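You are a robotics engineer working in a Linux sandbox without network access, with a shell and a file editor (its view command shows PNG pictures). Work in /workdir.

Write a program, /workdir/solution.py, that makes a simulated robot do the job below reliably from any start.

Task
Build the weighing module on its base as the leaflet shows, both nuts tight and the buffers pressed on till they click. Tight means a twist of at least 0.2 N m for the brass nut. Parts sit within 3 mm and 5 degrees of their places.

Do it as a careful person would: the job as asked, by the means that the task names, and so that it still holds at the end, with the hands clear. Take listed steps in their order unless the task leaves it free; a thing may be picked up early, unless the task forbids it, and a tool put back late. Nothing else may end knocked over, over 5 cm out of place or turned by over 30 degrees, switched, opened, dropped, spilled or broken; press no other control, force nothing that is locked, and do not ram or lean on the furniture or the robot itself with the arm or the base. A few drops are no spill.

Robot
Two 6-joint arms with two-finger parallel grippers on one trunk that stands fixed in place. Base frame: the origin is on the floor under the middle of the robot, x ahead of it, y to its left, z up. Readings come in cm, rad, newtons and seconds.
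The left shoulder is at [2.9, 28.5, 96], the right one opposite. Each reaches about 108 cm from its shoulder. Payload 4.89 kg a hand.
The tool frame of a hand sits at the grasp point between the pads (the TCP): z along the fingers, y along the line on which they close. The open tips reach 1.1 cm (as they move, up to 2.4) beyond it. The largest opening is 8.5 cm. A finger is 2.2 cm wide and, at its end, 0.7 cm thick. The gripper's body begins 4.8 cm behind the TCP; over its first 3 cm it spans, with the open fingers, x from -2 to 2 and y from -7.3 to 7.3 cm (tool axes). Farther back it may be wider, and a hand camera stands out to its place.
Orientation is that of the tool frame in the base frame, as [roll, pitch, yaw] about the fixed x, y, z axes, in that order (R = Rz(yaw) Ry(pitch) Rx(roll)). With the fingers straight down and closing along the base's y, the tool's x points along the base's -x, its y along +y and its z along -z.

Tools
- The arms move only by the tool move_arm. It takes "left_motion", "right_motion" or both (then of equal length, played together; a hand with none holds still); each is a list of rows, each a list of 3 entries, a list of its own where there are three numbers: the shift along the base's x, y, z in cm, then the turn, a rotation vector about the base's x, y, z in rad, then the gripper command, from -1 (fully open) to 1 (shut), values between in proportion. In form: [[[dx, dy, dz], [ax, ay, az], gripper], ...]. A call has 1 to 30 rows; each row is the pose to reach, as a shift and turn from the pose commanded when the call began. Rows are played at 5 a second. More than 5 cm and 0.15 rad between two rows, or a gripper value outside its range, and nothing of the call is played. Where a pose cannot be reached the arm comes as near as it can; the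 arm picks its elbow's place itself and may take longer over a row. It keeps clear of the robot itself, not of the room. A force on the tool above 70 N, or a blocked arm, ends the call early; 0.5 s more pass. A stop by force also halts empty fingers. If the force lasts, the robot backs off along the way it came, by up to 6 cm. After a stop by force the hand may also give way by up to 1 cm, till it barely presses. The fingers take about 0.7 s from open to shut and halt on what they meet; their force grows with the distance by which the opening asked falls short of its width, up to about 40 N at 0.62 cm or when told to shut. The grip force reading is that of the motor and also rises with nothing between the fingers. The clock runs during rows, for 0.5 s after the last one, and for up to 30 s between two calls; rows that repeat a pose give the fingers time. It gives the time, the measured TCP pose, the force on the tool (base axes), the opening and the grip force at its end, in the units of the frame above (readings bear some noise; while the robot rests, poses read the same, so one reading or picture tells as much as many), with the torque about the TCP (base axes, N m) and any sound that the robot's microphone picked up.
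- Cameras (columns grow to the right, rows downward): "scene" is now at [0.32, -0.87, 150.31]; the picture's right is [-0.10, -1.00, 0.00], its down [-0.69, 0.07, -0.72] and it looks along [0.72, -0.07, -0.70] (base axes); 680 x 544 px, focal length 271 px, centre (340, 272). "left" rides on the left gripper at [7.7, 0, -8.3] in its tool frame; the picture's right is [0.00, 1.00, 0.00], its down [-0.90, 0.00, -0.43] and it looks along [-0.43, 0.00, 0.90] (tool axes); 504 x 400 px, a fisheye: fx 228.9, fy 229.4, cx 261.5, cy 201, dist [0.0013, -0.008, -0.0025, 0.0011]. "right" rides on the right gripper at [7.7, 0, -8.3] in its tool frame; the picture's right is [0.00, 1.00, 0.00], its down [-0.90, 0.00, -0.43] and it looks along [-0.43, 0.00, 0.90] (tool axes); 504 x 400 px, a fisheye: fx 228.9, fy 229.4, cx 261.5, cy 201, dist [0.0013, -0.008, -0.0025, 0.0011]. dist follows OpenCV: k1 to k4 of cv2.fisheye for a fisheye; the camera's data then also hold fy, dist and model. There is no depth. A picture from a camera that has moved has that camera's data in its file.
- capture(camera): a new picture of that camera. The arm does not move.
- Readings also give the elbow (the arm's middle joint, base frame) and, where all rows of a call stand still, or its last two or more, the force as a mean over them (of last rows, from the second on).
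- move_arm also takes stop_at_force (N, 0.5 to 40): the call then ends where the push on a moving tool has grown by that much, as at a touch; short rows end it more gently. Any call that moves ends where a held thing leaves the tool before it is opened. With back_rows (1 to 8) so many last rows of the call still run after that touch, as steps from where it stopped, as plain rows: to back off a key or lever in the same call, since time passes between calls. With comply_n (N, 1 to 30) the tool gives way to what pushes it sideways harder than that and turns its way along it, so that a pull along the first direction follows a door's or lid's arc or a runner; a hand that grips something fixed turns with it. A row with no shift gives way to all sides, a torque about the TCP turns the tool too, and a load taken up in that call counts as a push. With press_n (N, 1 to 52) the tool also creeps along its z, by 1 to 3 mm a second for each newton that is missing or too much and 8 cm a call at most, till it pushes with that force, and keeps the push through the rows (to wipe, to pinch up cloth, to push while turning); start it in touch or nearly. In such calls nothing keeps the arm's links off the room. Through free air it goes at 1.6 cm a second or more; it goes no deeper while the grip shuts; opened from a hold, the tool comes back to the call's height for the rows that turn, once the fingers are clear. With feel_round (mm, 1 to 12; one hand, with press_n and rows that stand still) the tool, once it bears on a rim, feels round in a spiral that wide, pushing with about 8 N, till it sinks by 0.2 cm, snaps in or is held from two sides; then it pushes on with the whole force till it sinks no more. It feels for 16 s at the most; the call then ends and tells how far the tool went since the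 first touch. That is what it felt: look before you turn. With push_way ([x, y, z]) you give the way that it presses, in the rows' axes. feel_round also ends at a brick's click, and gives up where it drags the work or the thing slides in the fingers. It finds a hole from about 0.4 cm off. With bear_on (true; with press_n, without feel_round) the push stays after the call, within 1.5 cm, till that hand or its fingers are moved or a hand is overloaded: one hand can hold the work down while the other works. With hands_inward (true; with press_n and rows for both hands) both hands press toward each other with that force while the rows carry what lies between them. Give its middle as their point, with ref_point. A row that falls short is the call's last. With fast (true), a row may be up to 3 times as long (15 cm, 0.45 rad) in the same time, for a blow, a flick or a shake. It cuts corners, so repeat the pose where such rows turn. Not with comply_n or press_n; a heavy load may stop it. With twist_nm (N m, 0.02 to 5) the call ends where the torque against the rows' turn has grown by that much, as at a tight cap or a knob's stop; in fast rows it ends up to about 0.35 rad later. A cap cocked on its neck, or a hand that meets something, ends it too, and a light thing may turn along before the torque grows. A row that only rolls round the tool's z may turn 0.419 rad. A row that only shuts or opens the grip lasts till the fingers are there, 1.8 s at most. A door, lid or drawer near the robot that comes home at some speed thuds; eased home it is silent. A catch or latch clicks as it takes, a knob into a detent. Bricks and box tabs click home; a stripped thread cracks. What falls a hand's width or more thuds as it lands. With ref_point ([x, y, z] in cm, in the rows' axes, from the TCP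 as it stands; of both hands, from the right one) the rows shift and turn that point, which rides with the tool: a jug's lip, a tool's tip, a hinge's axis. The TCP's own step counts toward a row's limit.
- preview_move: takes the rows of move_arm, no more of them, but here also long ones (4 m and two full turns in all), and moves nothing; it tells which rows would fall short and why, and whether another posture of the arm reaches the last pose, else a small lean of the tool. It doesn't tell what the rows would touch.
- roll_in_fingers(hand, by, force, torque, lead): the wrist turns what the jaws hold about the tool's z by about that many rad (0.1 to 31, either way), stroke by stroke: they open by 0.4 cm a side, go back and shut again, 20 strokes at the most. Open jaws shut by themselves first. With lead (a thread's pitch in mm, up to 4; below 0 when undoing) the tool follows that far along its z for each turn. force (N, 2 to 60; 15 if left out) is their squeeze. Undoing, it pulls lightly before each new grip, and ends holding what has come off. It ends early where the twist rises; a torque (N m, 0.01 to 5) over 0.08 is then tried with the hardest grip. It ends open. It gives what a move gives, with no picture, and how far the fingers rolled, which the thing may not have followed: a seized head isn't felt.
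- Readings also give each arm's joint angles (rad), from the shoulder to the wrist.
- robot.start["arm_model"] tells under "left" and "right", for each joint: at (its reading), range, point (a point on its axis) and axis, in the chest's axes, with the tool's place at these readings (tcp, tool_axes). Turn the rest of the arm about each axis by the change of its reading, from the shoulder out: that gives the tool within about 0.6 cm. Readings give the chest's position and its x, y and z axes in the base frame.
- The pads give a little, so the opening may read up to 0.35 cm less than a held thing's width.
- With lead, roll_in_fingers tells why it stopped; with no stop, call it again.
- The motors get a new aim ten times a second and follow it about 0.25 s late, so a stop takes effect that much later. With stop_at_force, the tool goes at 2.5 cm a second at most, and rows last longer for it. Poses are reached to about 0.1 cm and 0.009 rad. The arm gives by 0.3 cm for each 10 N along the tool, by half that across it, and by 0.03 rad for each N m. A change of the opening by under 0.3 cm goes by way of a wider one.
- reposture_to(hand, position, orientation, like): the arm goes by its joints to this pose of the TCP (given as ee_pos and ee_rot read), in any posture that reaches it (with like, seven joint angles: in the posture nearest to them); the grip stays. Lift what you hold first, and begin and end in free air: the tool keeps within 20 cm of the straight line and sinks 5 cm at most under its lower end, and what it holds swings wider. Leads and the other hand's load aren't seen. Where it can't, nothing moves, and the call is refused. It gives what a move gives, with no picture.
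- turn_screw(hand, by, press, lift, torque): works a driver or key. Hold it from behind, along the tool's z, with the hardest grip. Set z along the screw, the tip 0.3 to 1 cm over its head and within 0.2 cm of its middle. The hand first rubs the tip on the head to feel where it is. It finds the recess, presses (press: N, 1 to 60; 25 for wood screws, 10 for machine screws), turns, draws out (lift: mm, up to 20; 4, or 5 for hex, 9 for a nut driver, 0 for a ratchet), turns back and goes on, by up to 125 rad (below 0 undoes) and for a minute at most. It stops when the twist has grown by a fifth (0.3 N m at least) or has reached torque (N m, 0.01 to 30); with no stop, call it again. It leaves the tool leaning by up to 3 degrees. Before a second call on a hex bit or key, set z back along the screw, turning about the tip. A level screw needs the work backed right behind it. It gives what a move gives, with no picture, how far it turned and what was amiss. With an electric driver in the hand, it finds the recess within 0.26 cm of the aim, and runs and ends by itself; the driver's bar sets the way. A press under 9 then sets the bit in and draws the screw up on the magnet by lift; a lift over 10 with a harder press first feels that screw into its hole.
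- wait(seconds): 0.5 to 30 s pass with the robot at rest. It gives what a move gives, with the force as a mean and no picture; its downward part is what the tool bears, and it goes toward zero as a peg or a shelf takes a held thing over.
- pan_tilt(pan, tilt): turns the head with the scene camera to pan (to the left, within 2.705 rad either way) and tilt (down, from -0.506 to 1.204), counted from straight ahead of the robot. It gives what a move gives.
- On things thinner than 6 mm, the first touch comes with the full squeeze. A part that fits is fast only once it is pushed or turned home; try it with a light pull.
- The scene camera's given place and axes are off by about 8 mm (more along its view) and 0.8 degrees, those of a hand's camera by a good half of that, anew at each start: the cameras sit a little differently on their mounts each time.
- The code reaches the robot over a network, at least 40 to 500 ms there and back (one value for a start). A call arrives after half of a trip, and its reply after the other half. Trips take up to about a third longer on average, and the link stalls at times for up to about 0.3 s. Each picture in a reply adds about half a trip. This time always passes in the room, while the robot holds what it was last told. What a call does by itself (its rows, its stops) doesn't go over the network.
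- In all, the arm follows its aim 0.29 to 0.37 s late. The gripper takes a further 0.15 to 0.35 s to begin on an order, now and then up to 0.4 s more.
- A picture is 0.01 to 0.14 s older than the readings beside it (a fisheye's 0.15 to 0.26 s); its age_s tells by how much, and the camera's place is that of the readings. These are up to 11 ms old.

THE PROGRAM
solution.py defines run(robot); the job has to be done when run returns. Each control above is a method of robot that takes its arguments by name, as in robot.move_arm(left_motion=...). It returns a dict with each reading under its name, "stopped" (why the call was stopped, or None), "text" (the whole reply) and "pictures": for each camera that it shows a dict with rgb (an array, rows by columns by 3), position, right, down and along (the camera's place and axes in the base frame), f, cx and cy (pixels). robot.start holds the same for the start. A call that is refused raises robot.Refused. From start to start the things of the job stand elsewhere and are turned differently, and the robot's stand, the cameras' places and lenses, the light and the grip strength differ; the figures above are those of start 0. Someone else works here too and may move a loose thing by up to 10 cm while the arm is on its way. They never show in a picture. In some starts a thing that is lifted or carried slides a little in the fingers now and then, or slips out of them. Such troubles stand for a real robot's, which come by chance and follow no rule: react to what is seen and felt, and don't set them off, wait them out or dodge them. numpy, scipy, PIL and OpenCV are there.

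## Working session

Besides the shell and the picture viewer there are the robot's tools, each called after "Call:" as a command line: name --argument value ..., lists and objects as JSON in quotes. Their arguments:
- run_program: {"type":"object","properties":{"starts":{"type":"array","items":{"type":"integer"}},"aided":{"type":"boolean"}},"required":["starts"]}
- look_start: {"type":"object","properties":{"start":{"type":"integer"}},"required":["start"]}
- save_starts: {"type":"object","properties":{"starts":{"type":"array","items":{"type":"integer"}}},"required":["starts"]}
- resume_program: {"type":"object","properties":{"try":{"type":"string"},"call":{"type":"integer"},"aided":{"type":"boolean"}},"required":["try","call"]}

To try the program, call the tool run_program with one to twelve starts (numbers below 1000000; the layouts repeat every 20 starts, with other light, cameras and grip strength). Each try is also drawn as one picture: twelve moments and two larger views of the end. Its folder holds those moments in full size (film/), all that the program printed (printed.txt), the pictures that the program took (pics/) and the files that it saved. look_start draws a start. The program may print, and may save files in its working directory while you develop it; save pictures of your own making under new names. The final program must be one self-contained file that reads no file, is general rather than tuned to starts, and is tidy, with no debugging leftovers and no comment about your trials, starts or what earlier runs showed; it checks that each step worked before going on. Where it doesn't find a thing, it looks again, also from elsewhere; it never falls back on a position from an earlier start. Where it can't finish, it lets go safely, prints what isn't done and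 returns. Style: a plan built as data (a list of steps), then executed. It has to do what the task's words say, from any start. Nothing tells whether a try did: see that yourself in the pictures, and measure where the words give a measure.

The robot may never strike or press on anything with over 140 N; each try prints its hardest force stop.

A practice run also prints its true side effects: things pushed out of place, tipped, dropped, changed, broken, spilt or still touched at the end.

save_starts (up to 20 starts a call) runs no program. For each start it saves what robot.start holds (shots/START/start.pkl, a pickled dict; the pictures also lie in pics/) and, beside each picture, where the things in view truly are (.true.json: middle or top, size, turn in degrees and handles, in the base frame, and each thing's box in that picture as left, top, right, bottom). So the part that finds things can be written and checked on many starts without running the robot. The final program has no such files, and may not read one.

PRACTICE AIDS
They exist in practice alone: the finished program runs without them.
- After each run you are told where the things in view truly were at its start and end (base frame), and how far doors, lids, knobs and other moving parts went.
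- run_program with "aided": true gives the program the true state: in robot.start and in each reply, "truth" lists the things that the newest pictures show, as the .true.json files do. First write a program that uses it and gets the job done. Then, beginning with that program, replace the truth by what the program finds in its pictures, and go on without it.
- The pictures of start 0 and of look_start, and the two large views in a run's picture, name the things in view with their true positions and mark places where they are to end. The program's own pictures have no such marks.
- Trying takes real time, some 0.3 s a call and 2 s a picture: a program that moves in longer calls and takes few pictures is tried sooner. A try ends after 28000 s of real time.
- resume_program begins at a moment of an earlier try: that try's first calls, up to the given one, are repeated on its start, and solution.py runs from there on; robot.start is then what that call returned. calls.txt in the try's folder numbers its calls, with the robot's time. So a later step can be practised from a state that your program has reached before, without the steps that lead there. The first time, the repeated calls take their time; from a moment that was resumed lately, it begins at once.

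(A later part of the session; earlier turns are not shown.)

```bash
cd /workdir/dev; sed -n 1,300p p7_job.py
```

```text
# ----------------------------------------------------------------------------
# The job
# ----------------------------------------------------------------------------

TIGHT = 0.3          # N m with which the nuts are done up
TIGHT_ENOUGH = 0.22  # where the pads cannot give that much
PITCH = 1.0          # mm
LEAST_ROLL = 15      # rad; a nut that is tight sooner has jammed on its way down
SEATED = 0.3         # a part that stops higher above its place than this is not home
TRIES = 8            # for each step
PLACE_TOLERANCE = 0.3
ANGLE_TOLERANCE = math.radians(4)
STUDY_ANGLES = ((-1.4, 0.3), (0, 0.45), (1.4, 0.3), (2.7, 0.1))


class Job:
    def __init__(self, robot):
        self.robot, self.bench = robot, Bench()
        self.left, self.right = Arm(robot, "left"), Arm(robot, "right")
        self.base_astray = False

    # -- moving and looking

    def travel(self, arm, goal):
        way = way_to(self.bench, arm, goal)
        if way is None:
            raise Trouble("no clear way for the hand")
        if not arm.move(*way, step=3.0 if arm.held else Arm.ROW_SHIFT):
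            raise Trouble(f"the hand was stopped on its way: {arm.reply['stopped']}")

    def park(self, arm):
        """Take the hand back to its own side, high above the bench's front."""
        goal = tool_pose((WORK_AREA[0] - 6, arm.shoulder[1] * 1.1, self.bench.z + 26))
        if norm(arm.aim[:3, 3] - goal[:3, 3]) > 1:
            self.travel(arm, goal)

    def take_turn(self, arm):
        self.park(self.left if arm is self.right else self.right)

    def look(self, arm):
        picture = self.robot.capture(camera=arm.name)["pictures"][arm.name]
        arm.camera.note_mount(picture, arm.pose)
        return View(picture, arm.camera, arm.opening, self.bench.points())

    def look_from(self, arm, pose):
        self.travel(arm, pose)
        return self.look(arm)

    # -- getting to know the bench

    def survey(self):
        """Pictures of the whole work area from above, each with the region that it shows well."""
        x0, x1, y0, y1 = WORK_AREA
        shots = []
        for arm, stops in ((self.left, (0.68, 0.86)), (self.right, (0.56, 0.38, 0.2))):
            self.take_turn(arm)
            for share in stops:
                y = y0 + share * (y1 - y0)
                view = self.look_from(arm, viewpoint(arm, ((x0 + x1) / 2 - 4, y, self.bench.z), 34))
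                shots.append((view, (x0, x1, max(y - 24, y0), min(y + 24, y1))))
        return shots

    def find_base(self, shots):
        """Its brass stop tells which way round the base stands; once built on, it is taken to have kept that way."""
        known, found = self.bench.built.get("base"), []
        for view, region in shots:
            for pose in candidates(view, BASE, self.bench.z, region, ()):
                pose = fit_standing([view], BASE, pose)
                score, share = agreement(view, BASE, pose)
                ways = [pose, pose @ flat(0, 0, 0, math.pi)]
                stop = grid_points(2.4, 4, -0.8, 0.8, 2, 0.2)
                signs = [way[:3, 0] @ known.pose[:3, 0] if known else sample(view.tint("brass"), view.pixels(apply(way, stop))).mean()
                         for way in ways]
                if score > 0.4 and share > 0.5 and max(signs) > 0.1:
                    found.append(Part(BASE, ways[int(np.argmax(signs))], score * share))
        if not found:
            raise Trouble("the base is not to be seen")
        best = max(found, key=lambda part: part.score)
        self.bench.built.setdefault("base", best)
        self.bench.move_module(best.pose)

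    def track_base(self, views, doubt, fitted=()):
        """See whether the base, which stands loose, is still where it was; follow it where it has gone by more than `doubt`."""
        bench, base = self.bench, self.bench.built["base"]
        others = bench.module[1:] + bench.loose + list(fitted)
        poses = [fit_standing(views, BASE, base.pose, others, stages, 0.3) for stages in (FINE, COARSE)]
        near, far = [(*max(agreement(view, BASE, pose, others) for view in views), pose) for pose in poses]
        score, share, pose = far if far[0] > near[0] + 0.08 else near
        if share > 0.4 and score < 0.35:
            self.base_astray = True
            raise Trouble("the base is not where it was")
        if share > 0.4 and score > 0.6:
            ends = [(-8, 0, 0), (8, 0, 0)]
            moved = np.linalg.norm(apply(pose, ends) - apply(base.pose, ends), axis=1).max()
            bench.move_module(blend(base.pose, pose, 1.0 if moved > doubt else 0.3 if moved < 0.2 else 0.0))

    def feel_height(self):
        """Touch the base's plate with the shut fingers, to learn how high it and the bench are."""
        arm, base = self.right, self.bench.built["base"]
        spot = min((apply(base.pose, (0, y, PLATE)) for y in (-4, 4)), key=lambda spot: distance(spot, arm.shoulder))
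        touch = backed_off(tool_pose(spot), tip_reach(0))
        self.travel(arm, shifted(touch, dz=6))
        arm.work_fingers(0)
        arm.move(shifted(touch, dz=2))
        touched = not arm.play(arm.path(arm.aim, shifted(touch, dz=-1.5), step=0.12), stop_at_force=3)
        error = arm.pose[2, 3] - touch[2, 3]
        arm.move(shifted(touch, dz=6))
        arm.work_fingers(FULL_OPENING)
        if not touched:
            raise Trouble("the base's plate was not felt")
        base.pose = shifted(base.pose, dz=error)
        self.bench.z = base.pose[2, 3]

    def circle_base(self, arm, angles):
        middle = apply(self.bench.built["base"].pose, (0, 0, PLATE))
        self.take_turn(arm)
        return [self.look_from(arm, viewpoint(arm, middle, 21, yaw, lean)) for yaw, lean in angles]

    def calibrate(self, views, slack):
        """Find where a hand's camera truly sits from its pictures of the base, whose place may be off by `slack`."""
        base, camera = self.bench.built["base"], views[0].camera
        first, correction = base.pose, camera.correction

        def arrange(x):
            camera.correction = correction @ frame(x[:3], x[3:6])
            return shifted(first, *x[6:9]) @ flat(0, 0, 0, x[9])

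        spread = np.r_[0.5, 0.5, 0.5, 0.015, 0.015, 0.015, slack, 0.05 * slack[0]] + 1e-5
        base.pose = fit(views, BASE, arrange, spread, ((14, True), (10, True)) + COARSE + FINE[2:], self.bench.loose)
        self.bench.z = base.pose[2, 3]
        if np.median([agreement(view, BASE, base.pose, self.bench.loose)[0] for view in views]) < 0.6:
            camera.correction, base.pose = correction, first
            raise Trouble("the pictures of the base do not agree")

    def take_stock(self, shots):
        self.bench.loose = []
        for view, region in shots:
            self.bench.add_sightings(view, region)
        self.bench.map_out([view for view, _ in shots])

    def prepare(self):
        shots = self.survey()
        self.find_base(shots)
        self.take_stock(shots)
        views = self.circle_base(self.right, ((-2.2, 0), (-1.4, 0), (-0.7, 0.35), (0, 0), (0.7, 0.35), (1.6, 0), (2.4, -0.2)))
        self.calibrate(views, (1, 1, 1))
        self.feel_height()
        self.calibrate(views, (1, 1, 0))
        self.calibrate(self.circle_base(self.left, ((-1.6, 0.2), (-0.6, 0.3), (0.5, 0.2))), (0, 0, 0))
        self.take_stock(shots)

    # -- fetching a part

    def study(self, kind, spot):
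        """Look at a spot from all sides for a part that may lie anyhow. Tells whether it is found."""
        bench = self.bench
        for _ in range(2):
            target = (*spot[:2], bench.z + 1.5)
            arm = max((self.right, self.left), key=lambda arm: min(arm.slack(tool_pose(target)), 3))
            heading = arm.posture(tool_pose(target))[1]
            self.take_turn(arm)
            poses = [viewpoint(arm, target, 25, heading + yaw, lean) for yaw, lean in STUDY_ANGLES]
            self.travel(arm, viewpoint(arm, target, 25, heading))
            arm.work_fingers(FULL_OPENING)
            views = [self.look(arm)] + [self.look_from(arm, pose) for pose in poses if is_clear(bench, arm, pose, 1.0)]
            self.track_base(views, 1.0)
            part = locate(bench, views, kind, region_about(spot, 18))
            if part is None or part.score < 0.3:
                return False
            if part.score > 0.6 and distance(part.centre, spot) < 8:
                break
            spot = part.centre
        if part.score > 0.45:
            bench.loose.append(part)
        return part.score > 0.45

    def search(self, kind):
        """Look over the whole bench again; then closely wherever something like the part shows, and round the module."""
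        bench, shots = self.bench, self.survey()
        known = [part for part in bench.loose if part.kind is kind]
        for view, region in shots:
            bench.add_sightings(view, region)
        hints = [part for part in bench.loose if part.kind is kind and not any(other.covers(part.centre) for other in known)]
        bench.loose = [part for part in bench.loose if part not in hints]
        views, base = [view for view, _ in shots], bench.built["base"]
        hints += filter(None, (locate(bench, views, kind, region) for _, region in shots))
        spots = [hint.centre for hint in sorted(hints, key=lambda hint: -hint.score) if hint.score > 0.25]
        spots += [apply(base.pose, (x, y, 0)) for x, y in ((0, 0), (0, 14), (22, 0), (-22, 0))]
        return any(self.study(kind, spot) for k, spot in enumerate(spots) if all(distance(spot, tried) > 6 for tried in spots[:k]))

    def find_strays(self):
        bench = self.bench
        while bench.astray:
            part = bench.astray[0]
            if not self.study(part.kind, part.centre) and bench.count(part.kind) < NEEDED[part.kind]:
                self.search(part.kind)
            bench.astray.remove(part)

    def choose(self, step):
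        """The arm and the grasp for the step's next move, and whether that takes the part straight to its place.

        A part that has fallen, or that the growing module would shut in, is moved first. None if no grasp has room.
        """
        bench, arms = self.bench, (self.right, self.left)

        def moves(parts):
            return [(arm, grasp, False) for part in parts for arm in arms if (grasp := best_grasp(bench, arm, part))]

        def gets_shut_in(part):
            last = LAST_STEP[part.kind]
            return part.score > 0.65 and last.name not in bench.built and not any(best_grasp(foreseen(bench, last), arm, part) for arm in arms)

        parts = [part for part in bench.loose if part.kind is step.kind]
        options = moves(bench.fallen) if bench.fallen else (
            moves(filter(gets_shut_in, bench.loose))
            or [(self.right, grasp, True) for part in parts if (grasp := direct_grasp(bench, self.right, part, step))]
            or moves(parts))
        return min(options, key=lambda option: option[1].cost - 2 * option[1].part.score, default=None)

    def drag(self, part):
        """Draw a part that the fingers cannot get round into the open."""
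        bench = self.bench
        for margin in (0.25, 0, -0.3):
            if options := [(arm, *drag) for arm in (self.right, self.left) for drag in drags(bench, arm, part, margin)]:
                break
        else:
            bench.lose(part)
            raise Trouble(f"the fingers have no room at the {part.kind.name}")
        arm, _, first, shift = max(options, key=lambda option: option[1])
        self.take_turn(arm)
        self.travel(arm, viewpoint_over(bench, arm, first))
        arm.work_fingers(0)
        arm.move(backed_off(first, APPROACH))
        if not arm.play(arm.path(arm.aim, backed_off(first, 0.8), step=0.4) + arm.path(backed_off(first, 0.8), backed_off(first, -0.8), step=0.12), stop_at_force=3):
            arm.press(4, arm.path(arm.aim, shifted(arm.aim, *shift), step=0.3), push_way=[0, 0, -1])
            part.pose = shifted(part.pose, *shift)
        arm.move(backed_off(arm.aim, APPROACH), step=0.5, stop_at_force=10)
        bench.lose(part)

    def sight(self, arm, part):
        """Look again at a loose part and at what is round it. Tells whether it is still about where it was."""
        bench, view, before = self.bench, self.look(arm), part.centre
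        bench.loose.remove(part)
        others = bench.module + bench.loose
        pose = fit_standing([view], part.kind, part.pose, others)
        score, share = rate(view, part.kind, pose, others)
        if part.fallen and score > 0.4 and share > 0.25:
            part.pose = pose
            bench.loose.append(part)
            return distance(before, part.centre) < 1.5
        bench.add_sightings(view, region_about(before, 16))
        rivals = [other for other in bench.loose if other.kind is part.kind and part.covers(other.centre)]
        if part.fallen or score < max([0.55] + [rival.score - 0.03 for rival in rivals]) or share < 0.25:
            bench.loose = [other for other in bench.loose if other not in rivals or (other.score > 0.65 and not part.fallen)]
            if bench.count(part.kind) < NEEDED[part.kind]:
                bench.astray.append(part)
            return False
        part.pose = pose
        bench.loose = [other for other in bench.loose if not part.covers(other.centre)] + [part]
        return distance(before, part.centre) < 1.5

    def close_in(self, arm, grasp):
        """Bring the open hand over the part and look. Tells whether the grasp still holds good."""
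        self.take_turn(arm)
        self.travel(arm, viewpoint_over(self.bench, arm, grasp.tool))
        arm.work_fingers(grasp.opening)
        return self.sight(arm, grasp.part) and arm.reaches(grasp.tool, 0.2) and has_room(self.bench, arm, grasp)

    def pick(self, arm, grasp):
        """Come down round the part, see that it is there, take it and lift it. Tells whether that worked."""
        part, above = grasp.part, backed_off(grasp.tool, APPROACH)
        arm.work_fingers(grasp.opening)
        arm.move(above)
        if arm.move(backed_off(grasp.tool, 3.2), grasp.tool, step=0.4, stop_at_force=8) and self.sight(arm, part):
            off = inverse(arm.pose) @ grasp.tool
            if norm(off[:2, 3]) < 0.5 and norm(turn_between(np.eye(4), off)) < 0.12:
                if norm(off[:2, 3]) > 0.15:
                    arm.move(grasp.tool, step=0.1, stop_at_force=8)
                    off = inverse(arm.pose) @ grasp.tool
                arm.work_fingers(0)
                if -0.45 < arm.opening - grasp.width < 0.15 and arm.opening > 0.03:
                    self.bench.loose.remove(part)
                    arm.held, arm.width = Part(part.kind, shifted(grasp.held, off[0, 3], 0, off[2, 3])), grasp.width
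                    self.lift(arm)
                    return True
                arm.work_fingers(max(grasp.opening, arm.opening + 1))
        arm.move(above, step=1.5)
        if part in self.bench.loose:
            self.bench.lose(part)
        return False

    def lift(self, arm):
        """Raise the part that has just been gripped clear of all that is round it."""
        kind = arm.held.kind
        points = apply(arm.aim @ arm.held.pose, kind.surface)
        rise = next((dz for dz in range(2, 7) if self.bench.is_apart(points + (0, 0, dz), 1.5).all()), 7)
        if not arm.move(arm.within_reach(shifted(arm.aim, dz=rise), 0.2), step=0.5, stop_at_force=12):
            if arm.gripping:
                self.bench.astray.append(self.let_go(arm, APPROACH))
            raise Trouble(f"the {kind.name} did not come up with the hand")
```

```bash
cd /workdir/dev; sed -n 300,570p p7_job.py; cat p8_run.py
```

```text
            raise Trouble(f"the {kind.name} did not come up with the hand")

    def measure_hold(self, arm):
        """Look at the part in the fingers and bring its pose there up to date."""
        view, held = self.look(arm), arm.held
        pose, score = fit_held(view, held, arm.width)
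        if not arm.gripping or score < 0.35:
            raise Trouble(f"the {held.kind.name} is not in the fingers as it should be")
        held.pose = inverse(view.tool) @ pose
        return view

    def let_go(self, arm, back, play=1.2):
        """Open the fingers a little and draw them away. Gives the part as it was let go."""
        part = Part(arm.held.kind, arm.pose @ arm.held.pose)
        arm.work_fingers(arm.width + play)
        arm.held = None
        arm.move(backed_off(arm.aim, 1.5), step=0.4)
        arm.move(arm.within_reach(backed_off(arm.aim, back - 1.5), 0.2), step=1.5)
        return part

    def put_down(self, arm, step):
        """Stand the held part on a free spot from which the right hand can fit it."""
        bench, kind, measured = self.bench, arm.held.kind, False
        place = free_spot(bench, arm, self.right, step if step.kind is kind else LAST_STEP[kind])
        self.travel(arm, arm.within_reach(shifted(place @ release_for(arm.held, arm.width), dz=2.5), 0.2))
        with contextlib.suppress(Trouble):
            self.measure_hold(arm)
            measured = True
        tool = place @ release_for(arm.held, arm.width)
        arm.move(arm.within_reach(shifted(tool, dz=2.0), 0.2))
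        near = shifted(tool, dz=0.5)
        arm.play(arm.path(arm.aim, near, step=0.4) + arm.path(near, shifted(tool, dz=-0.2), step=0.1), stop_at_force=4)
        if not arm.gripping:
            raise Trouble(f"the {kind.name} slipped out of the fingers")
        if measured and arm.pose[2, 3] > tool[2, 3] + 0.7:
            arm.move(arm.within_reach(shifted(tool, dz=4.0), 0.2), step=1.0)
            bench.avoid(place[:3, 3])
            raise Trouble(f"the {kind.name} met something where it was to be put down")
        tilted = tilt_of(tool @ arm.held.pose) > 0.06
        part = self.let_go(arm, APPROACH, 0.7 if tilted else 1.2)
        if tilted or not measured or part.pose[2, 3] > bench.z + 0.3:
            bench.astray.append(part)
        else:
            bench.loose.append(Part(kind, place))
            self.sight(arm, bench.loose[-1])

    def fetch(self, step):
        """Get a part for the step into the right hand, if need be by way of a better spot."""
        bench = self.bench
        for _ in range(12):
            self.find_strays()
            if not any(part.kind is step.kind for part in bench.loose) and not self.search(step.kind):
                raise Trouble(f"no {step.kind.name} is to be seen")
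            arm, grasp, direct = self.choose(step) or (None, None, False)
            if grasp is None and bench.fallen:
                self.drag(bench.fallen[0])
            elif grasp is None:
                next(part for part in bench.loose if part.kind is step.kind).fallen = True
            elif self.close_in(arm, grasp) and self.pick(arm, grasp):
                if direct:
                    return
                self.put_down(arm, step)
        raise Trouble(f"the {step.kind.name} could not be fetched")

    # -- fitting a part

    def seat(self, step):
        arm = self.right
        seat = seat_for(self.bench, arm, step, arm.held.pose, arm.width)
        if seat is None:
            raise Trouble(f"the {step.kind.name} is held badly for its place")
        return seat

    def line_up(self, step):
        """Hold the part just above its pins; gives the tool pose at which it is home."""
        arm, taken = self.right, self.right.held.centre
        for move, height in ((self.travel, 2.0), (Arm.move, HOVER)):
            move(arm, arm.within_reach(shifted(self.seat(step), dz=step.pins + height) @ inverse(arm.held.pose), 0.1))
            view = self.measure_hold(arm)
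            if step.kind.period == 0 and norm(arm.held.centre - taken) > 0.5:
                raise Trouble(f"the {step.kind.name} has slid in the fingers")
            self.track_base([view], 0.5, [Part(step.kind, view.tool @ arm.held.pose)])
        home = self.seat(step) @ inverse(arm.held.pose)
        arm.move(shifted(home, dz=step.pins + HOVER - 0.3))
        return home

    def gap(self, home):
        """How far above its place the held part is."""
        arm = self.right
        if not arm.gripping:
            raise Trouble(f"the {arm.held.kind.name} slipped out of the fingers")
        return arm.pose[2, 3] - home[2, 3]

    def lower(self, step, home, force):
        """Down along the pins until the part bears on something."""
        arm, heights = self.right, [step.pins + 0.3, step.pins - 0.3, 0.3, -0.3]
        rows = arm.path(arm.aim, shifted(home, dz=heights[0]))
        for start, end, length in zip(heights, heights[1:], (0.1, 0.3, 0.1)):
            rows += arm.path(shifted(home, dz=start), shifted(home, dz=end), step=length)
        arm.play(rows, stop_at_force=force)

    def lift_off(self, step, home, why):
        arm = self.right
        arm.move(shifted(arm.aim, dz=step.pins + HOVER - self.gap(home)), step=0.5)
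        raise Trouble(f"the {step.kind.name} {why}")

    def ease_on(self, step, home, depth):
        """Slide the part down its pins to `depth` above home, feeling for the way where it catches."""
        self.lower(step, home, 6)
        for _ in range(3):
            if self.gap(home) >= depth:
                self.right.press(10, feel_round=3, push_way=[0, 0, -1])
        if self.gap(home) >= depth:
            self.lift_off(step, home, "did not go onto its pins")

    def slip(self, step, home):
        """Put a part with two holes on a stud and a dowel, and square it up within their play."""
        arm = self.right
        self.ease_on(step, home, SEATED)
        pins = frame(apply(arm.pose @ arm.held.pose, step.kind.holes))
        arm.move(about(pins, frame(turn=turn_between(arm.pose, home)), arm.pose), stop_at_force=6)
        arm.play(arm.path(arm.aim, shifted(arm.aim, dz=-0.5), step=0.1), stop_at_force=3)

    def lay(self, step, home):
        """Set the pan on the buffers, whose cones draw it into place."""
        for aside in (np.zeros(3), *(0.3 * ring(6))):
            self.lower(step, shifted(home, *aside), 4)
            if self.gap(home) < 0.55:
                return
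            self.right.move(shifted(self.right.aim, dz=0.5), step=0.3)
        self.lift_off(step, home, "did not go over the buffers' tips")

    def holds_fast(self):
        """Pull lightly at the part in the fingers."""
        arm = self.right
        start = arm.pose
        stuck = not arm.play(arm.path(start, shifted(start, dz=0.7), step=0.08), stop_at_force=6)
        return stuck and arm.gripping and arm.pose[2, 3] - start[2, 3] < 0.25

    def screw(self, step, home):
        arm = self.right
        self.ease_on(step, home, step.pins - 0.17)
        stud = frame(apply(arm.aim @ arm.held.pose, (0, 0, 0)))
        angles = np.arange(0.13, arm.roll(arm.aim) + Arm.WRIST_LIMIT - 0.3, 0.13)
        turns = list(itertools.takewhile(lambda pose: arm.slack(pose) > 0, (about(stud, flat(0, 0, 0, -angle), arm.aim) for angle in angles)))
        arm.press(5, turns, twist_nm=0.15)
        if not self.holds_fast():
            self.lift_off(step, home, "did not take its thread")
        self.centre_on_nut()
        rolled, twists = 0.0, []
        for _ in range(9):
            reply = arm.use("roll_in_fingers", by=31, lead=PITCH, torque=TIGHT)
            rolled += reply["fingers rolled"]
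            if rolled > LEAST_ROLL and (reply["stopped"] or reply["fingers rolled"] < 2 * reply["strokes"]):
                twists.append(self.twist_borne())
                if max(twists) >= TIGHT - 0.02 or sum(twist > TIGHT_ENOUGH for twist in twists) >= 3:
                    return
        self.let_go(arm, step.pins + 3)
        raise DeadEnd("the nut is on its thread, but does not come down tight")

    def centre_on_nut(self):
        """Take hold of the nut anew if it is off the hand's axis."""
        arm, grip = self.right, NUT.grips[0]
        off = apply(arm.held.pose, (0, 0, grip.z)) - (0, 0, tip_reach(grip.width))
        if abs(off[0]) > 0.12 or abs(off[2]) > 0.2:
            arm.work_fingers(arm.width + 1.0)
            arm.held.pose = shifted(arm.held.pose, -off[0], 0, -off[2])
            arm.move(arm.pose @ frame((off[0], 0, off[2])), step=0.1, stop_at_force=6)

    def twist_borne(self):
        """Twist the nut by small steps; gives the most that it bears before it turns or the pads slip."""
        arm = self.right
        arm.grip = 1 - 2 * arm.opening / FULL_OPENING
        arm.work_fingers(0)
        torques = []
        while len(torques) < 12 and max(torques, default=0) < TIGHT - 0.02 and arm.roll(arm.aim) > -Arm.WRIST_LIMIT:
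            arm.play([arm.aim @ flat(0, 0, 0, 0.03)] * 2)
            torques.append(arm.read("moment")[2])
        return max(torques, default=0)

    def click(self, step, home):
        """Press a buffer onto its pin till it is heard to snap home."""
        arm = self.right
        arm.sounds = ""
        self.lower(step, home, 6)
        for force, feeling in ((10, {"feel_round": 3}), (14, {}), (10, {"feel_round": 4}), (20, {})):
            if not self.snapped() and (feeling or self.gap(home) < step.pins - 0.2):
                arm.press(force, push_way=[0, 0, -1], **feeling)
        if not self.snapped():
            self.lift_off(step, home, "did not click")

    def snapped(self):
        sounds = self.right.sounds
        return max(sounds.rfind("snap"), sounds.rfind("click")) > sounds.rfind("pop")

    def inspect(self, step):
        """Look from two sides at a part that has been let go on its place, and see that it sits there."""
        arm, bench = self.right, self.bench
        heading, yaw = arm.posture(arm.aim)[1], arm.unwound(arm.aim)[6]
        aside = viewpoint(arm, bench.built[step.name].centre, 19, yaw + math.copysign(1.5, heading - yaw))
        views = [self.look(arm), self.look_from(arm, aside)]
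        self.track_base(views, 0.2)
        part = bench.built.pop(step.name)
        place, others = place_of(bench, step), bench.module + bench.loose
        part.pose = fit_free(views, part.kind, place, others)
        part.score = max(agreement(view, part.kind, part.pose, others)[0] for view in views)
        error = inverse(place) @ part.pose
        if part.score < 0.35:
            bench.astray.append(part)
            raise Trouble(f"the {step.kind.name} is not to be seen at its place")
        askew = max(abs(yaw_of(error)), tilt_of(error)) > ANGLE_TOLERANCE
        if step.fixing in ("slip", "lay") and (askew or norm(error[:2, 3]) > PLACE_TOLERANCE or error[2, 3] > SEATED + 0.1):
            bench.loose.append(Part(part.kind, part.pose, part.score, fallen=True))
            raise Trouble(f"the {step.kind.name} does not sit right")
        part.pose = place @ flat(error[0, 3], error[1, 3], 0, yaw_of(error))
        bench.built[step.name] = part
        return error

    # -- the steps, and what is done when one goes wrong

    def recover(self, step):
        """Empty the hands and find out again where things are."""
        for arm in (self.right, self.left):
            if arm.gripping:
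                self.put_down(arm, step)
            elif arm.held:
                self.bench.astray.append(Part(arm.held.kind, arm.aim @ arm.held.pose))
                arm.held = None
                arm.move(arm.within_reach(shifted(arm.aim, dz=6)), step=1.5)
                arm.work_fingers(FULL_OPENING)
        if self.base_astray:
            self.find_base(self.survey())
            self.base_astray = False

    def fit_part(self, step):
        self.recover(step)
        if step.name not in self.bench.built:
            self.fetch(step)
            getattr(self, step.fixing)(step, self.line_up(step))
            self.let_go(self.right, step.pins + 3)
            self.bench.built[step.name] = Part(step.kind, place_of(self.bench, step))
        self.inspect(step)

    def attempt(self, name, action, tries=TRIES):
        """Carry out an action, trying again where it goes wrong. Tells whether it is done."""
        for _ in range(tries):
            try:
                action()
                return True
            except (Trouble, self.robot.Refused) as trouble:
                print(f"{name}: {trouble}")
                if isinstance(trouble, DeadEnd):
                    break
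        return False

    def finish(self):
        """Leave both hands empty and clear of the bench."""
        for arm in (self.right, self.left):
            if arm.gripping:
                self.attempt("putting down", lambda: self.put_down(arm, LAST_STEP[arm.held.kind]), 2)
            if not self.attempt("drawing back", lambda: self.park(arm), 1):
                arm.move(arm.within_reach(shifted(arm.aim, dz=self.bench.z + 26 - arm.aim[2, 3])))
                self.attempt("drawing back", lambda: self.park(arm), 1)


def run(robot):
    job, undone = Job(robot), list(PLAN)
    try:
        if job.attempt("getting to know the bench", job.prepare, 3):
            while undone and job.attempt(undone[0].name, lambda: job.fit_part(undone[0])):
                undone.pop(0)
    finally:
        job.finish()
        print(f"Not done: {', '.join(step.name for step in undone)}." if undone else "The module is built.")
```

```bash
cd /workdir/dev; cat devtail.py e7.py lib.py build.py log.sh lg.sh
```

```text
# ======================= development harness (not part of the final program)
import pickle, io, os, sys, time, traceback, json
np.set_printoptions(precision=3, suppress=True, linewidth=200)
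_say = print
def print(*a, **k):
    k.pop('file', None)
    if LOGGING:
        with open('log.txt', 'a') as f: _say(*a, file=f, **k)
    if not LOGGING or not str(a[0]).startswith((' ', '==')): _say(*a, **k)
LOGGING = CALL0 is not None
_kn = lambda k: k.name
_KINDS = {_kn(k): k for k in LOOSE_KINDS + (BASE,)}
class _Spy:
    def __init__(s, robot): s.r = robot; s.start = robot.start; s.Refused = robot.Refused; s.n = CALL0; s.pics = 0; s.truth = None; s.t0 = time.time()
    def __getattr__(s, name):
        f = getattr(s.r, name)
        def g(**kw):
            if s.n > 1300: raise RuntimeError('call budget')
            r = f(**kw); s.n += 1
            h = kw.get('hand') or ('left' if 'left_motion' in kw else 'right')
            if name == 'capture': s.pics += 1; s.truth = r.get('truth')
            elif h + '_ee_pos' in r and VERBOSE:
                o = {k: v for k, v in kw.items() if 'motion' not in k}
                print(f"  [{s.n}] t={r['time']} {name} {h[0]} n={len(kw.get(h + '_motion', []))} {o or ''} p={r[h + '_ee_pos']} r={r[h + '_ee_rot']} F={r.get(h + '_mean force') or r[h + '_ft_force']} M={r[h + '_moment']} w={r[h + '_grip_width']} g={r[h + '_gripper_force']}", r['stopped'] or '',
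                      {k: v for k, v in r.items() if not k.startswith(('left', 'right', 'chest', 'head')) and k not in ('time', 'text', 'stopped', 'pictures', 'truth')} or '')
                if name != 'move_arm' or set(o) - {'stop_at_force'} or r['stopped'] or 'sound' in r['text'].lower(): print('     TEXT', ' | '.join(l for l in r['text'].split('\n') if not l.startswith(('left', 'right', 'chest', 'head', 'time'))))
            return r
        return g
class _P(pickle.Pickler):
    def persistent_id(s, o):
        if isinstance(o, Kind): return 'K' + _kn(o)
        if isinstance(o, _Spy): return 'R'
        if isinstance(o, type) and o.__name__ in ('Job', 'Arm', 'Bench', 'Part', 'Camera', 'Grasp', 'Step'): return 'C' + o.__name__
class _U(pickle.Unpickler):
    robot = None
    def persistent_load(s, p): return _KINDS[p[1:].rstrip('-1')] if p[0] == 'K' else s.robot if p == 'R' else globals()[p[1:]]
def _save(o, fn):
    with open(fn, 'wb') as f: _P(f).dump(o)
def _load(fn, robot=None):
    u = _U(open(fn, 'rb')); u.robot = robot; return u.load()
def _d(p): return f"({p[0, 3]:.2f},{p[1, 3]:.2f},{p[2, 3]:.2f}) yaw {math.degrees(yaw_of(p)):.1f} tilt {math.degrees(tilt_of(p)):.1f}"
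def _strip(job):
    for a in (job.left, job.right): a.reply = {k: v for k, v in a.reply.items() if k != 'pictures'}
def _wrap(cls, name, before=None, after=None):
    if not hasattr(cls, name): return
    f = getattr(cls, name)
    def g(s, *a, **k):
        c = before(s, *a) if before else None
        try: r = f(s, *a, **k)
        except Trouble as e:
            if not getattr(e, 'shown', 0): print(f'!! Trouble in {name} at call {s.robot.n}: {e}'); e.shown = 1
            raise
        if after: after(s, r, c, *a)
        return r
    setattr(cls, name, g)
def _ck(s, label):
    _strip(s); _save(s, f'ck_{s.robot.n}.pkl'); print(f'== {label} (checkpoint {s.robot.n})')
def _after_look(s, v, c, arm):
    _strip(s); pic = dict(v.lens); pic['rgb'] = cv2.imencode('.png', np.ascontiguousarray(pic['rgb']))[1]
    s.truth = s.robot.truth; _save((pic, arm.name, s, sys._getframe(2).f_code.co_name), f'look_{s.robot.n}.pkl')
    if VERBOSE: print(f'  [{s.robot.n}] look {arm.name} for {sys._getframe(2).f_code.co_name}')
    if s.robot.truth:
        T = s.robot.truth; T = T['things'] if isinstance(T, dict) else T
        near = [t for t in T if 'centre' in t and (distance(t['centre'], arm.aim[:3, 3]) < 9 or t.get('tilt', 0) > 3) and t['name'] == getattr(s, 'now', '') and 'centre' in t]
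        print('  truth', '; '.join(f"{t['name']} {t['centre']} yaw {t.get('yaw')} tilt {t.get('tilt')}" for t in near))
def _truth(s, kind):
    T = s.robot.truth or []; T = T['things'] if isinstance(T, dict) else T
    return 'TRUTH ' + '; '.join(f"{t.get('centre')} yaw {t.get('yaw')} tilt {t.get('tilt')}" for t in T if t['name'] == kind.name)
def _stock(s, *a):
    print('  loose:', '; '.join(f'{_kn(p.kind).split()[-1]} ({p.centre[0]:.1f},{p.centre[1]:.1f}) {math.degrees(yaw_of(p.pose)):.0f} s{p.score:.2f}' + (f' tilt {math.degrees(tilt_of(p.pose)):.0f}' if tilt_of(p.pose) > .1 else '') for p in s.bench.loose))
_wrap(Job, 'look', None, _after_look)
_wrap(Job, 'fit_part', lambda s, st: (setattr(s, 'now', st.kind.name), _ck(s, st.name)))
_wrap(Job, 'line_up', lambda s, st: _ck(s, 'line_up ' + st.name), lambda s, r, c, st: None)
_wrap(Job, 'take_stock', None, _stock)
_wrap(Job, 'calibrate', None, lambda s, r, c, V, *a: print('  calibrated', V[0].camera.correction[:3, 3], turn_between(np.eye(4), V[0].camera.correction), 'base', _d(s.bench.built['base'].pose), 'mount', V[0].camera.mount[:3, 3], 'agree', [round(agreement(v, BASE, s.bench.built['base'].pose, s.bench.loose)[0], 2) for v in V]))
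_wrap(Job, 'choose', None, lambda s, r, c, *a: print('  choose', r[0].name, 'direct' if r[2] else 'MOVE', _kn(r[1].part.kind), _d(r[1].part.pose), f'cost {r[1].cost:.2f} lean {math.acos(min(1, -r[1].tool[2, 2])):.2f} w {r[1].width} open {r[1].opening:.1f}') if r else print('  choose None'))
_wrap(Job, 'drag', lambda s, p: p.centre, lambda s, r, c, p: print('  dragged', p.kind.name, c.round(1), '->', p.centre.round(1)))
_wrap(Job, 'sight', None, lambda s, r, c, arm, p: print('  sight', r, _d(p.pose)))
_wrap(Job, 'pick', None, lambda s, r, c, arm, g: print('  pick', r, arm.opening))
_wrap(Job, 'measure_hold', lambda s, arm: arm.held.pose.copy(), lambda s, r, c, arm: print('  hold moved', (arm.held.pose[:3, 3] - c[:3, 3]), turn_between(c, arm.held.pose), 'agree %.2f %.2f' % agreement(r, arm.held.kind, r.tool @ arm.held.pose), 'centre', Part(arm.held.kind, r.tool @ arm.held.pose).centre.round(2)))
_wrap(Job, 'lower', None, lambda s, r, c, st, home, f: print('  lower gap %.2f' % (s.right.pose[2, 3] - home[2, 3])))
for _n in ('slip', 'lay', 'click', 'screw'): _wrap(Job, _n, None, lambda s, r, c, st, home: print('  fitted, off home', s.right.pose[:3, 3] - home[:3, 3], turn_between(home, s.right.pose)))
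_wrap(Job, 'track_base', lambda s, *a: s.bench.built['base'].pose.copy(), lambda s, r, c, *a: print('  base moved', _d(inverse(c) @ s.bench.built['base'].pose)) if norm((c - s.bench.built['base'].pose)[:3, 3]) > 0.05 else None)
_wrap(Job, 'search', lambda s, k: print('  SEARCH', k.name), _stock)
_wrap(Job, 'study', None, lambda s, r, c, k, spot: print('  study', k.name, np.round(spot[:2], 1), r, *((lambda p: ('centre', p.centre.round(2), _d(p.pose), 'up', p.pose[2, :3].round(2), 's%.2f' % p.score, 'fallen' if p.fallen else 'stands'))(s.bench.loose[-1]) if r else ()), _truth(s, k)))
_wrap(Job, 'put_down', None, lambda s, r, c, arm, st: print('  put down; astray', [_d(p.pose) for p in s.bench.astray]))
_wrap(Job, 'inspect', None, lambda s, r, c, st, *a: print('  inspect', st.name, 'err', _d(r), 'score %.2f' % s.bench.built[st.name].score, 'in base frame', _d(inverse(s.bench.built['base'].pose) @ s.bench.built[st.name].pose), 'world', _d(s.bench.built[st.name].pose)) if st.name in s.bench.built else None)
for _n in ('travel', 'pick', 'fetch', 'put_down', 'find_base'): _wrap(Job, _n)
_real_run = run
def run(robot):
    spy = _Spy(robot)
    try:
        if RESUME:
            job = _load(RESUME, spy)
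            for a in (job.left, job.right):
                if a.name + '_ee_pos' in robot.start: a.reply = robot.start
            experiment(job)
        elif 'experiment' in globals():
            experiment(Job(spy))
        else:
            _real_run(spy)
    except Exception:
        print(traceback.format_exc(limit=-3))
    print('calls', spy.n, 'pictures', spy.pics, 'cpu', round(time.process_time()), 'real', round(time.time() - spy.t0))
def with_drops(job, steps, drops, seed):
    """drops: step name -> number of forced drops"""
    rng, travel = np.random.default_rng(seed), Job.travel
    def dropping(s, arm, goal):
        if arm.held and arm.gripping and drops.get(s.step_name, 0) > 0 and sys._getframe(1).f_code.co_name == 'line_up':
            drops[s.step_name] -= 1
            way = way_to(s.bench, arm, goal)
            k = max(1, int(len(way) * rng.uniform(0.55, 0.95)))
            lean = rng.normal(size=2) * 0.2
            arm.move(*way[:k], arm.within_reach(shifted(way[k - 1], dz=1.5) @ frame(turn=(*lean, 0))), step=3.0)
            print('  FORCED DROP', arm.held.kind.name, _d(arm.aim @ arm.held.pose), 'in base', apply(inverse(s.bench.built['base'].pose), (arm.aim @ arm.held.pose)[:3, 3]).round(1))
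            arm.work_fingers(FULL_OPENING); arm.move(shifted(arm.aim, dz=4)); arm.work_fingers(0)
            raise Trouble('forced drop')
        return travel(s, arm, goal)
    Job.travel = dropping
    undone = list(steps)
    try:
        if job.attempt('prepare', job.prepare, 3):
            while undone:
                job.step_name = undone[0].name
                if not job.attempt(undone[0].name, lambda: job.fit_part(undone[0]), TRIES + 1): break
                undone.pop(0)
    finally:
        job.finish()
        print('Not done:', [s.name for s in undone])
def experiment(job):
    seed = int(abs(job.robot.start['right_ee_pos'][0] * 100 + job.robot.start['left_ee_pos'][1] * 1000))
    drops = [{'lower nut': 1, 'carrier': 1, 'buffer 2': 1}, {'upper nut': 1, 'buffer 1': 1, 'pan': 1},
             {'upper spacer': 1, 'buffer 3': 1, 'buffer 4': 1}, {'lower nut': 1, 'upper nut': 1, 'pan': 1}][seed % 4]
    print('drops', drops)
    with_drops(job, PLAN, drops, seed)
import glob,pickle,json,time,sys
for _f in sorted(glob.glob('/workdir/dev/p[0-9]_*.py')): exec(compile(open(_f).read(),_f,'exec'))
np.set_printoptions(precision=3,suppress=True,linewidth=170)
BP=grid_points(62,104,-60,24,74,1.0).reshape(-1,3)
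def tool_of(r,h): return frame(r[h+'_ee_pos'],Rotation.from_euler('xyz',r[h+'_ee_rot']).as_rotvec())
def draw(view,parts,z=2,crop=True,pad=10):
    im=cv2.resize(np.clip(view.image*[130,150,140],0,255).astype(np.uint8)[:,:,::-1],None,fx=z,fy=z,interpolation=cv2.INTER_CUBIC); U=[]
    for p in parts:
        e=expected_edges(view,p.kind.shape,p.pose,()); U.append(e.pixels)
        for u in e.pixels: cv2.circle(im,(int((u[0]+.5)*z),int((u[1]+.5)*z)),1 if z>2 else 0,(0,255,255),-1)
    if crop and U and len(np.vstack(U)):
        U=np.vstack(U); lo=np.maximum(U.min(0)-pad,0)*z; hi=(U.max(0)+pad)*z; im=im[int(lo[1]):int(hi[1]),int(lo[0]):int(hi[0])]
    return im[::-1,::-1]
def sheet(ims,cols,fn='/workdir/v/z.png'):
    h=max(i.shape[0] for i in ims); w=max(i.shape[1] for i in ims)
    out=np.zeros((h*((len(ims)+cols-1)//cols),w*cols,3),np.uint8)
    for k,i in enumerate(ims): out[k//cols*h:k//cols*h+i.shape[0],k%cols*w:k%cols*w+i.shape[1]]=i if i.ndim==3 else i[...,None]
    cv2.imwrite(fn,out)
VERBOSE=False;RESUME=None;CALL0=None
_t=open('/workdir/dev/devtail.py').read(); exec(_t[:_t.index("_wrap(Job, 'look'")])
def rundir(run):
    r,_,s=str(run).partition('_'); return glob.glob(f'/workdir/runs/{int(r):03d}_start{s or "*"}')[0]
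def load_look(run,n):
    fn=f'{rundir(run)}/look_{n}.pkl'
    pic,name,job,why=_load(fn); pic['rgb']=cv2.imdecode(pic['rgb'],1); arm=getattr(job,name)
    return View(pic,arm.camera,arm.opening,job.bench.points()),job,arm,why
def looks(run): return sorted(int(f.split('_')[-1][:-4]) for f in glob.glob(f'{rundir(run)}/look_*.pkl'))
import sys,glob,re
# build.py final | dev [exp.py] [checkpoint] [-q]
src=''.join(open(f).read() for f in sorted(glob.glob('/workdir/dev/p[0-9]_*.py')))
a=[x for x in sys.argv[1:] if x!='-q']
if a[0]=='dev':
    ck=a[2] if len(a)>2 else None
    src+=f"\nVERBOSE={'-q' not in sys.argv}\nRESUME={ck!r}\nCALL0={int(re.search(r'ck_(\d+)',ck).group(1)) if ck else 0}\n"+open('/workdir/dev/devtail.py').read()
    if len(a)>1 and a[1]!='-': src+=open(a[1]).read()
compile(src,'solution.py','exec')
open('/workdir/solution.py','w').write(src)
print(len(src.splitlines()),'lines')
#!/bin/bash
# log.sh run_start [pattern] [width]
r=${1%%_*}; s=${1##*_}
cat /workdir/runs/$(printf %03d $r)_start$s/log.txt | grep -v '^     TEXT *$' | grep -v 'TEXT stopped in row [0-9]* (right hand): the force on the tool changed' | sed -E "s/move_arm //; s/; the commanded pose.*//; s/'stop_at_force'/saf/; s/the force on the tool changed by as much as was asked/FORCE/g; s/ \((right|left) hand\)//g; s/stopped in row/row/g; s/, 'push_way': \[0, 0, -1\]//; s/it sank and bears again, or is held from two sides/SANK/g" | grep -E "${2:-.}" | cut -c1-${3:-300}
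#!/bin/bash
# lg.sh run_start from to [pattern]: compact log between two call numbers
./log.sh $1 . 600 | awk -v a=$2 -v b=$3 'match($0,/^  \[[0-9]+\]/){n=substr($0,4,RLENGTH-4)+0} n>=a && n<=b' | grep -v -E '^     TEXT (row|the right|fingers)|^  truth $|^[a-z ]+[0-9]?: the |look (right|left) for' | grep -E "${4:-.}" | sed -E 's/ g=[0-9.]+//; s/t=([0-9]+)\.[0-9] ([rl]) n=[0-9]+ +/t\1 \2 /; s/.press_n.: ([0-9]+), .feel_round.: /FEEL\1 /; s/the right tool went since the first touch/went/; s/, /,/g; s/ r=\[/ r[/; s/ p=\[/ [/' | cut -c1-${5:-200}
```

```bash
cd /workdir/dev; mkdir -p bak20; cp p*.py bak20/; for s in 29 34; do echo == $s; ./log.sh 20_$s 'FORCED|study |SEARCH|dragged|choose.*MOVE|choose None|put down|pick False|sight False|Trouble|^[a-z ]+[0-9]?: ' 230 | awk '!seen[$0]++' | head -22; done
```

```text
== 29
  loose: cell (75.2,11.9) 74 s1.13; block (91.3,19.7) 136 s0.92; carrier (90.9,9.1) 89 s0.93; buffer (72.6,-3.7) -0 s0.96; block (72.5,-22.1) 171 s0.94; nut (74.3,-10.2) -0 s0.94; pan (87.3,-33.3) -3 s0.67; nut (67.3,-38.2) -0 s0.
  loose: cell (75.1,12.2) -106 s1.17; block (91.4,19.9) 136 s0.95; carrier (91.0,9.5) 89 s0.92; buffer (72.5,-3.4) -0 s0.96; block (72.5,-21.8) 171 s0.96; nut (74.2,-9.8) -0 s0.94; pan (87.2,-32.9) -3 s0.73; nut (67.2,-37.8) -0 s0
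  sight False (72.43,-21.86,74.02) yaw 170.7 tilt 0.0
  pick False 4.81
  study spacer block [ 72.4 -21.9] True centre [ 74.85 -28.53  74.52] (74.85,-28.53,74.02) yaw -11.4 tilt 0.0 up [0. 0. 1.] s0.83 stands TRUTH [74.9, -28.5, 74.5] yaw 169.0 tilt 0; [91.3, 20.1, 74.5] yaw -44.0 tilt 0
  choose left MOVE spacer block (91.38,19.93,74.02) yaw 135.8 tilt 0.0 cost 0.10 lean 0.00 w 3.0 open 4.8
  put down; astray []
  FORCED DROP spacer block (84.34,-8.04,83.77) yaw -118.8 tilt 11.4 in base [-2.9 -0.7  9.7]
!! Trouble in line_up at call 164: forced drop
upper spacer: forced drop
  study spacer block [84.2 -8.1] True centre [84.43 -8.15 79.32] (84.43,-8.15,78.82) yaw -119.3 tilt 0.8 up [-0.01  0.01  1.  ] s0.88 fallen TRUTH [85.2, -5.0, 75.9] yaw -90.0 tilt 0; [84.5, -8.2, 79.2] yaw 61.0 tilt 0
  choose right MOVE spacer block (84.43,-8.15,78.82) yaw -119.3 tilt 0.8 cost 3.29 lean 0.01 w 3.0 open 4.8
  choose left MOVE pan carrier (90.81,9.52,74.02) yaw 89.2 tilt 0.0 cost 0.21 lean 0.00 w 3.0 open 4.8
  FORCED DROP pan buffer (91.06,-24.64,87.91) yaw 19.7 tilt 40.9 in base [13.6  6.  13.9]
!! Trouble in line_up at call 338: forced drop
buffer 3: forced drop
  study pan buffer [ 90.1 -24.9] True centre [ 82.74 -32.81  75.37] (83.84,-31.71,75.34) yaw -135.0 tilt 88.9 up [-1.    0.    0.02] s0.85 fallen TRUTH [89.7, -19.2, 82.1] yaw -12.0 tilt 0; [65.8, -27.5, 75.5] yaw 142.0 tilt 0; [8
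  choose right MOVE pan buffer (83.84,-31.71,75.34) yaw -135.0 tilt 88.9 cost 7.29 lean 0.30 w 1.78 open 3.6
  put down; astray ['(72.89,-29.31,74.76) yaw -67.5 tilt 11.5']
  study pan buffer [ 73.  -29.6] True centre [ 72.92 -29.11  75.57] (72.92,-29.11,74.02) yaw 0.0 tilt 0.0 up [0. 0. 1.] s0.92 stands TRUTH [89.7, -19.2, 82.1] yaw -12.0 tilt 0; [65.8, -27.5, 75.5] yaw 142.0 tilt 0; [80.7, -19.2, 8
  FORCED DROP pan buffer (78.38,-15.71,88.33) yaw 10.7 tilt 20.5 in base [ 4.8 -6.8 14.3]
!! Trouble in line_up at call 419: forced drop
== 34
  loose: block (69.1,13.2) 54 s0.62; cell (70.3,-7.1) -106 s0.94; carrier (87.6,11.0) 168 s0.86; block (75.5,8.4) 88 s0.95; buffer (75.5,3.5) 0 s0.91; nut (66.3,-21.4) -0 s0.93; pan (97.0,-39.6) 124 s0.69; nut (77.3,-36.7) -0 s0.9
  loose: block (69.4,13.8) 53 s0.65; cell (70.3,-7.0) -107 s1.03; carrier (87.4,10.6) 168 s0.86; block (75.5,8.2) 88 s0.93; buffer (75.5,3.3) 0 s0.86; nut (66.5,-21.5) -0 s0.90; pan (96.8,-39.9) 123 s0.63; nut (77.3,-36.8) -0 s0.9
  FORCED DROP brass nut (74.90,-18.13,85.58) yaw 101.0 tilt 36.6 in base [  7.2 -10.3  11.6]
!! Trouble in line_up at call 178: forced drop
upper nut: forced drop
  study brass nut [ 75.4 -18.2] True centre [64.7  -7.16 74.91] (64.67,-7.16,75.71) yaw 4.2 tilt 178.0 up [-0.04  0.   -1.  ] s0.87 fallen TRUTH [85.2, -3.8, 79.4] yaw 176.0 tilt 0; [64.6, -7.2, 74.8] yaw -77.0 tilt 180
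  choose right MOVE brass nut (64.67,-7.16,75.71) yaw 4.2 tilt 178.0 cost 10.39 lean 0.55 w 2.65 open 4.5
  put down; astray ['(70.53,-7.88,75.31) yaw -89.9 tilt 86.7']
  study brass nut [70.5 -7.1] True centre [70.73 -6.73 75.38] (70.74,-7.53,75.34) yaw 90.6 tilt 87.5 up [-1.    0.    0.04] s0.84 fallen TRUTH [85.2, -3.8, 79.4] yaw 176.0 tilt 0; [70.7, -6.8, 75.4] yaw -179.0 tilt 90
  choose right MOVE brass nut (70.74,-7.53,75.34) yaw 90.6 tilt 87.5 cost 3.29 lean 0.87 w 2.65 open 4.5
  put down; astray ['(72.88,-7.05,73.91) yaw 0.3 tilt 9.6']
  study brass nut [73.  -7.1] True centre [72.06 -6.95 74.82] (72.06,-6.95,74.02) yaw 0.0 tilt 0.0 up [-0.  0.  1.] s0.89 stands TRUTH [85.2, -3.8, 79.4] yaw 176.0 tilt 0; [72.0, -7.0, 74.8] yaw 88.0 tilt 0
  FORCED DROP pan buffer (84.75,-11.51,86.31) yaw -11.8 tilt 13.0 in base [ 0.5 -0.5 12.3]
!! Trouble in line_up at call 294: forced drop
buffer 1: forced drop
  study pan buffer [ 84.5 -11.2] True centre [ 84.77 -11.55  81.32] (84.72,-11.54,82.87) yaw -18.9 tilt 178.1 up [-0.03  0.   -1.  ] s0.72 fallen TRUTH [84.7, -11.6, 82.1] yaw -119.0 tilt 0; [78.1, -30.4, 75.5] yaw 122.0 tilt 0; [
  choose left MOVE pan buffer (84.72,-11.54,82.87) yaw -18.9 tilt 178.1 cost 9.54 lean 0.70 w 1.78 open 3.6
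  put down; astray ['(69.41,-15.61,75.02) yaw 135.0 tilt 81.3']
buffer 1: row 1 steps farther than a row can; nothing moved
buffer 1: the rows must be a list of 1 to 30 entries
```

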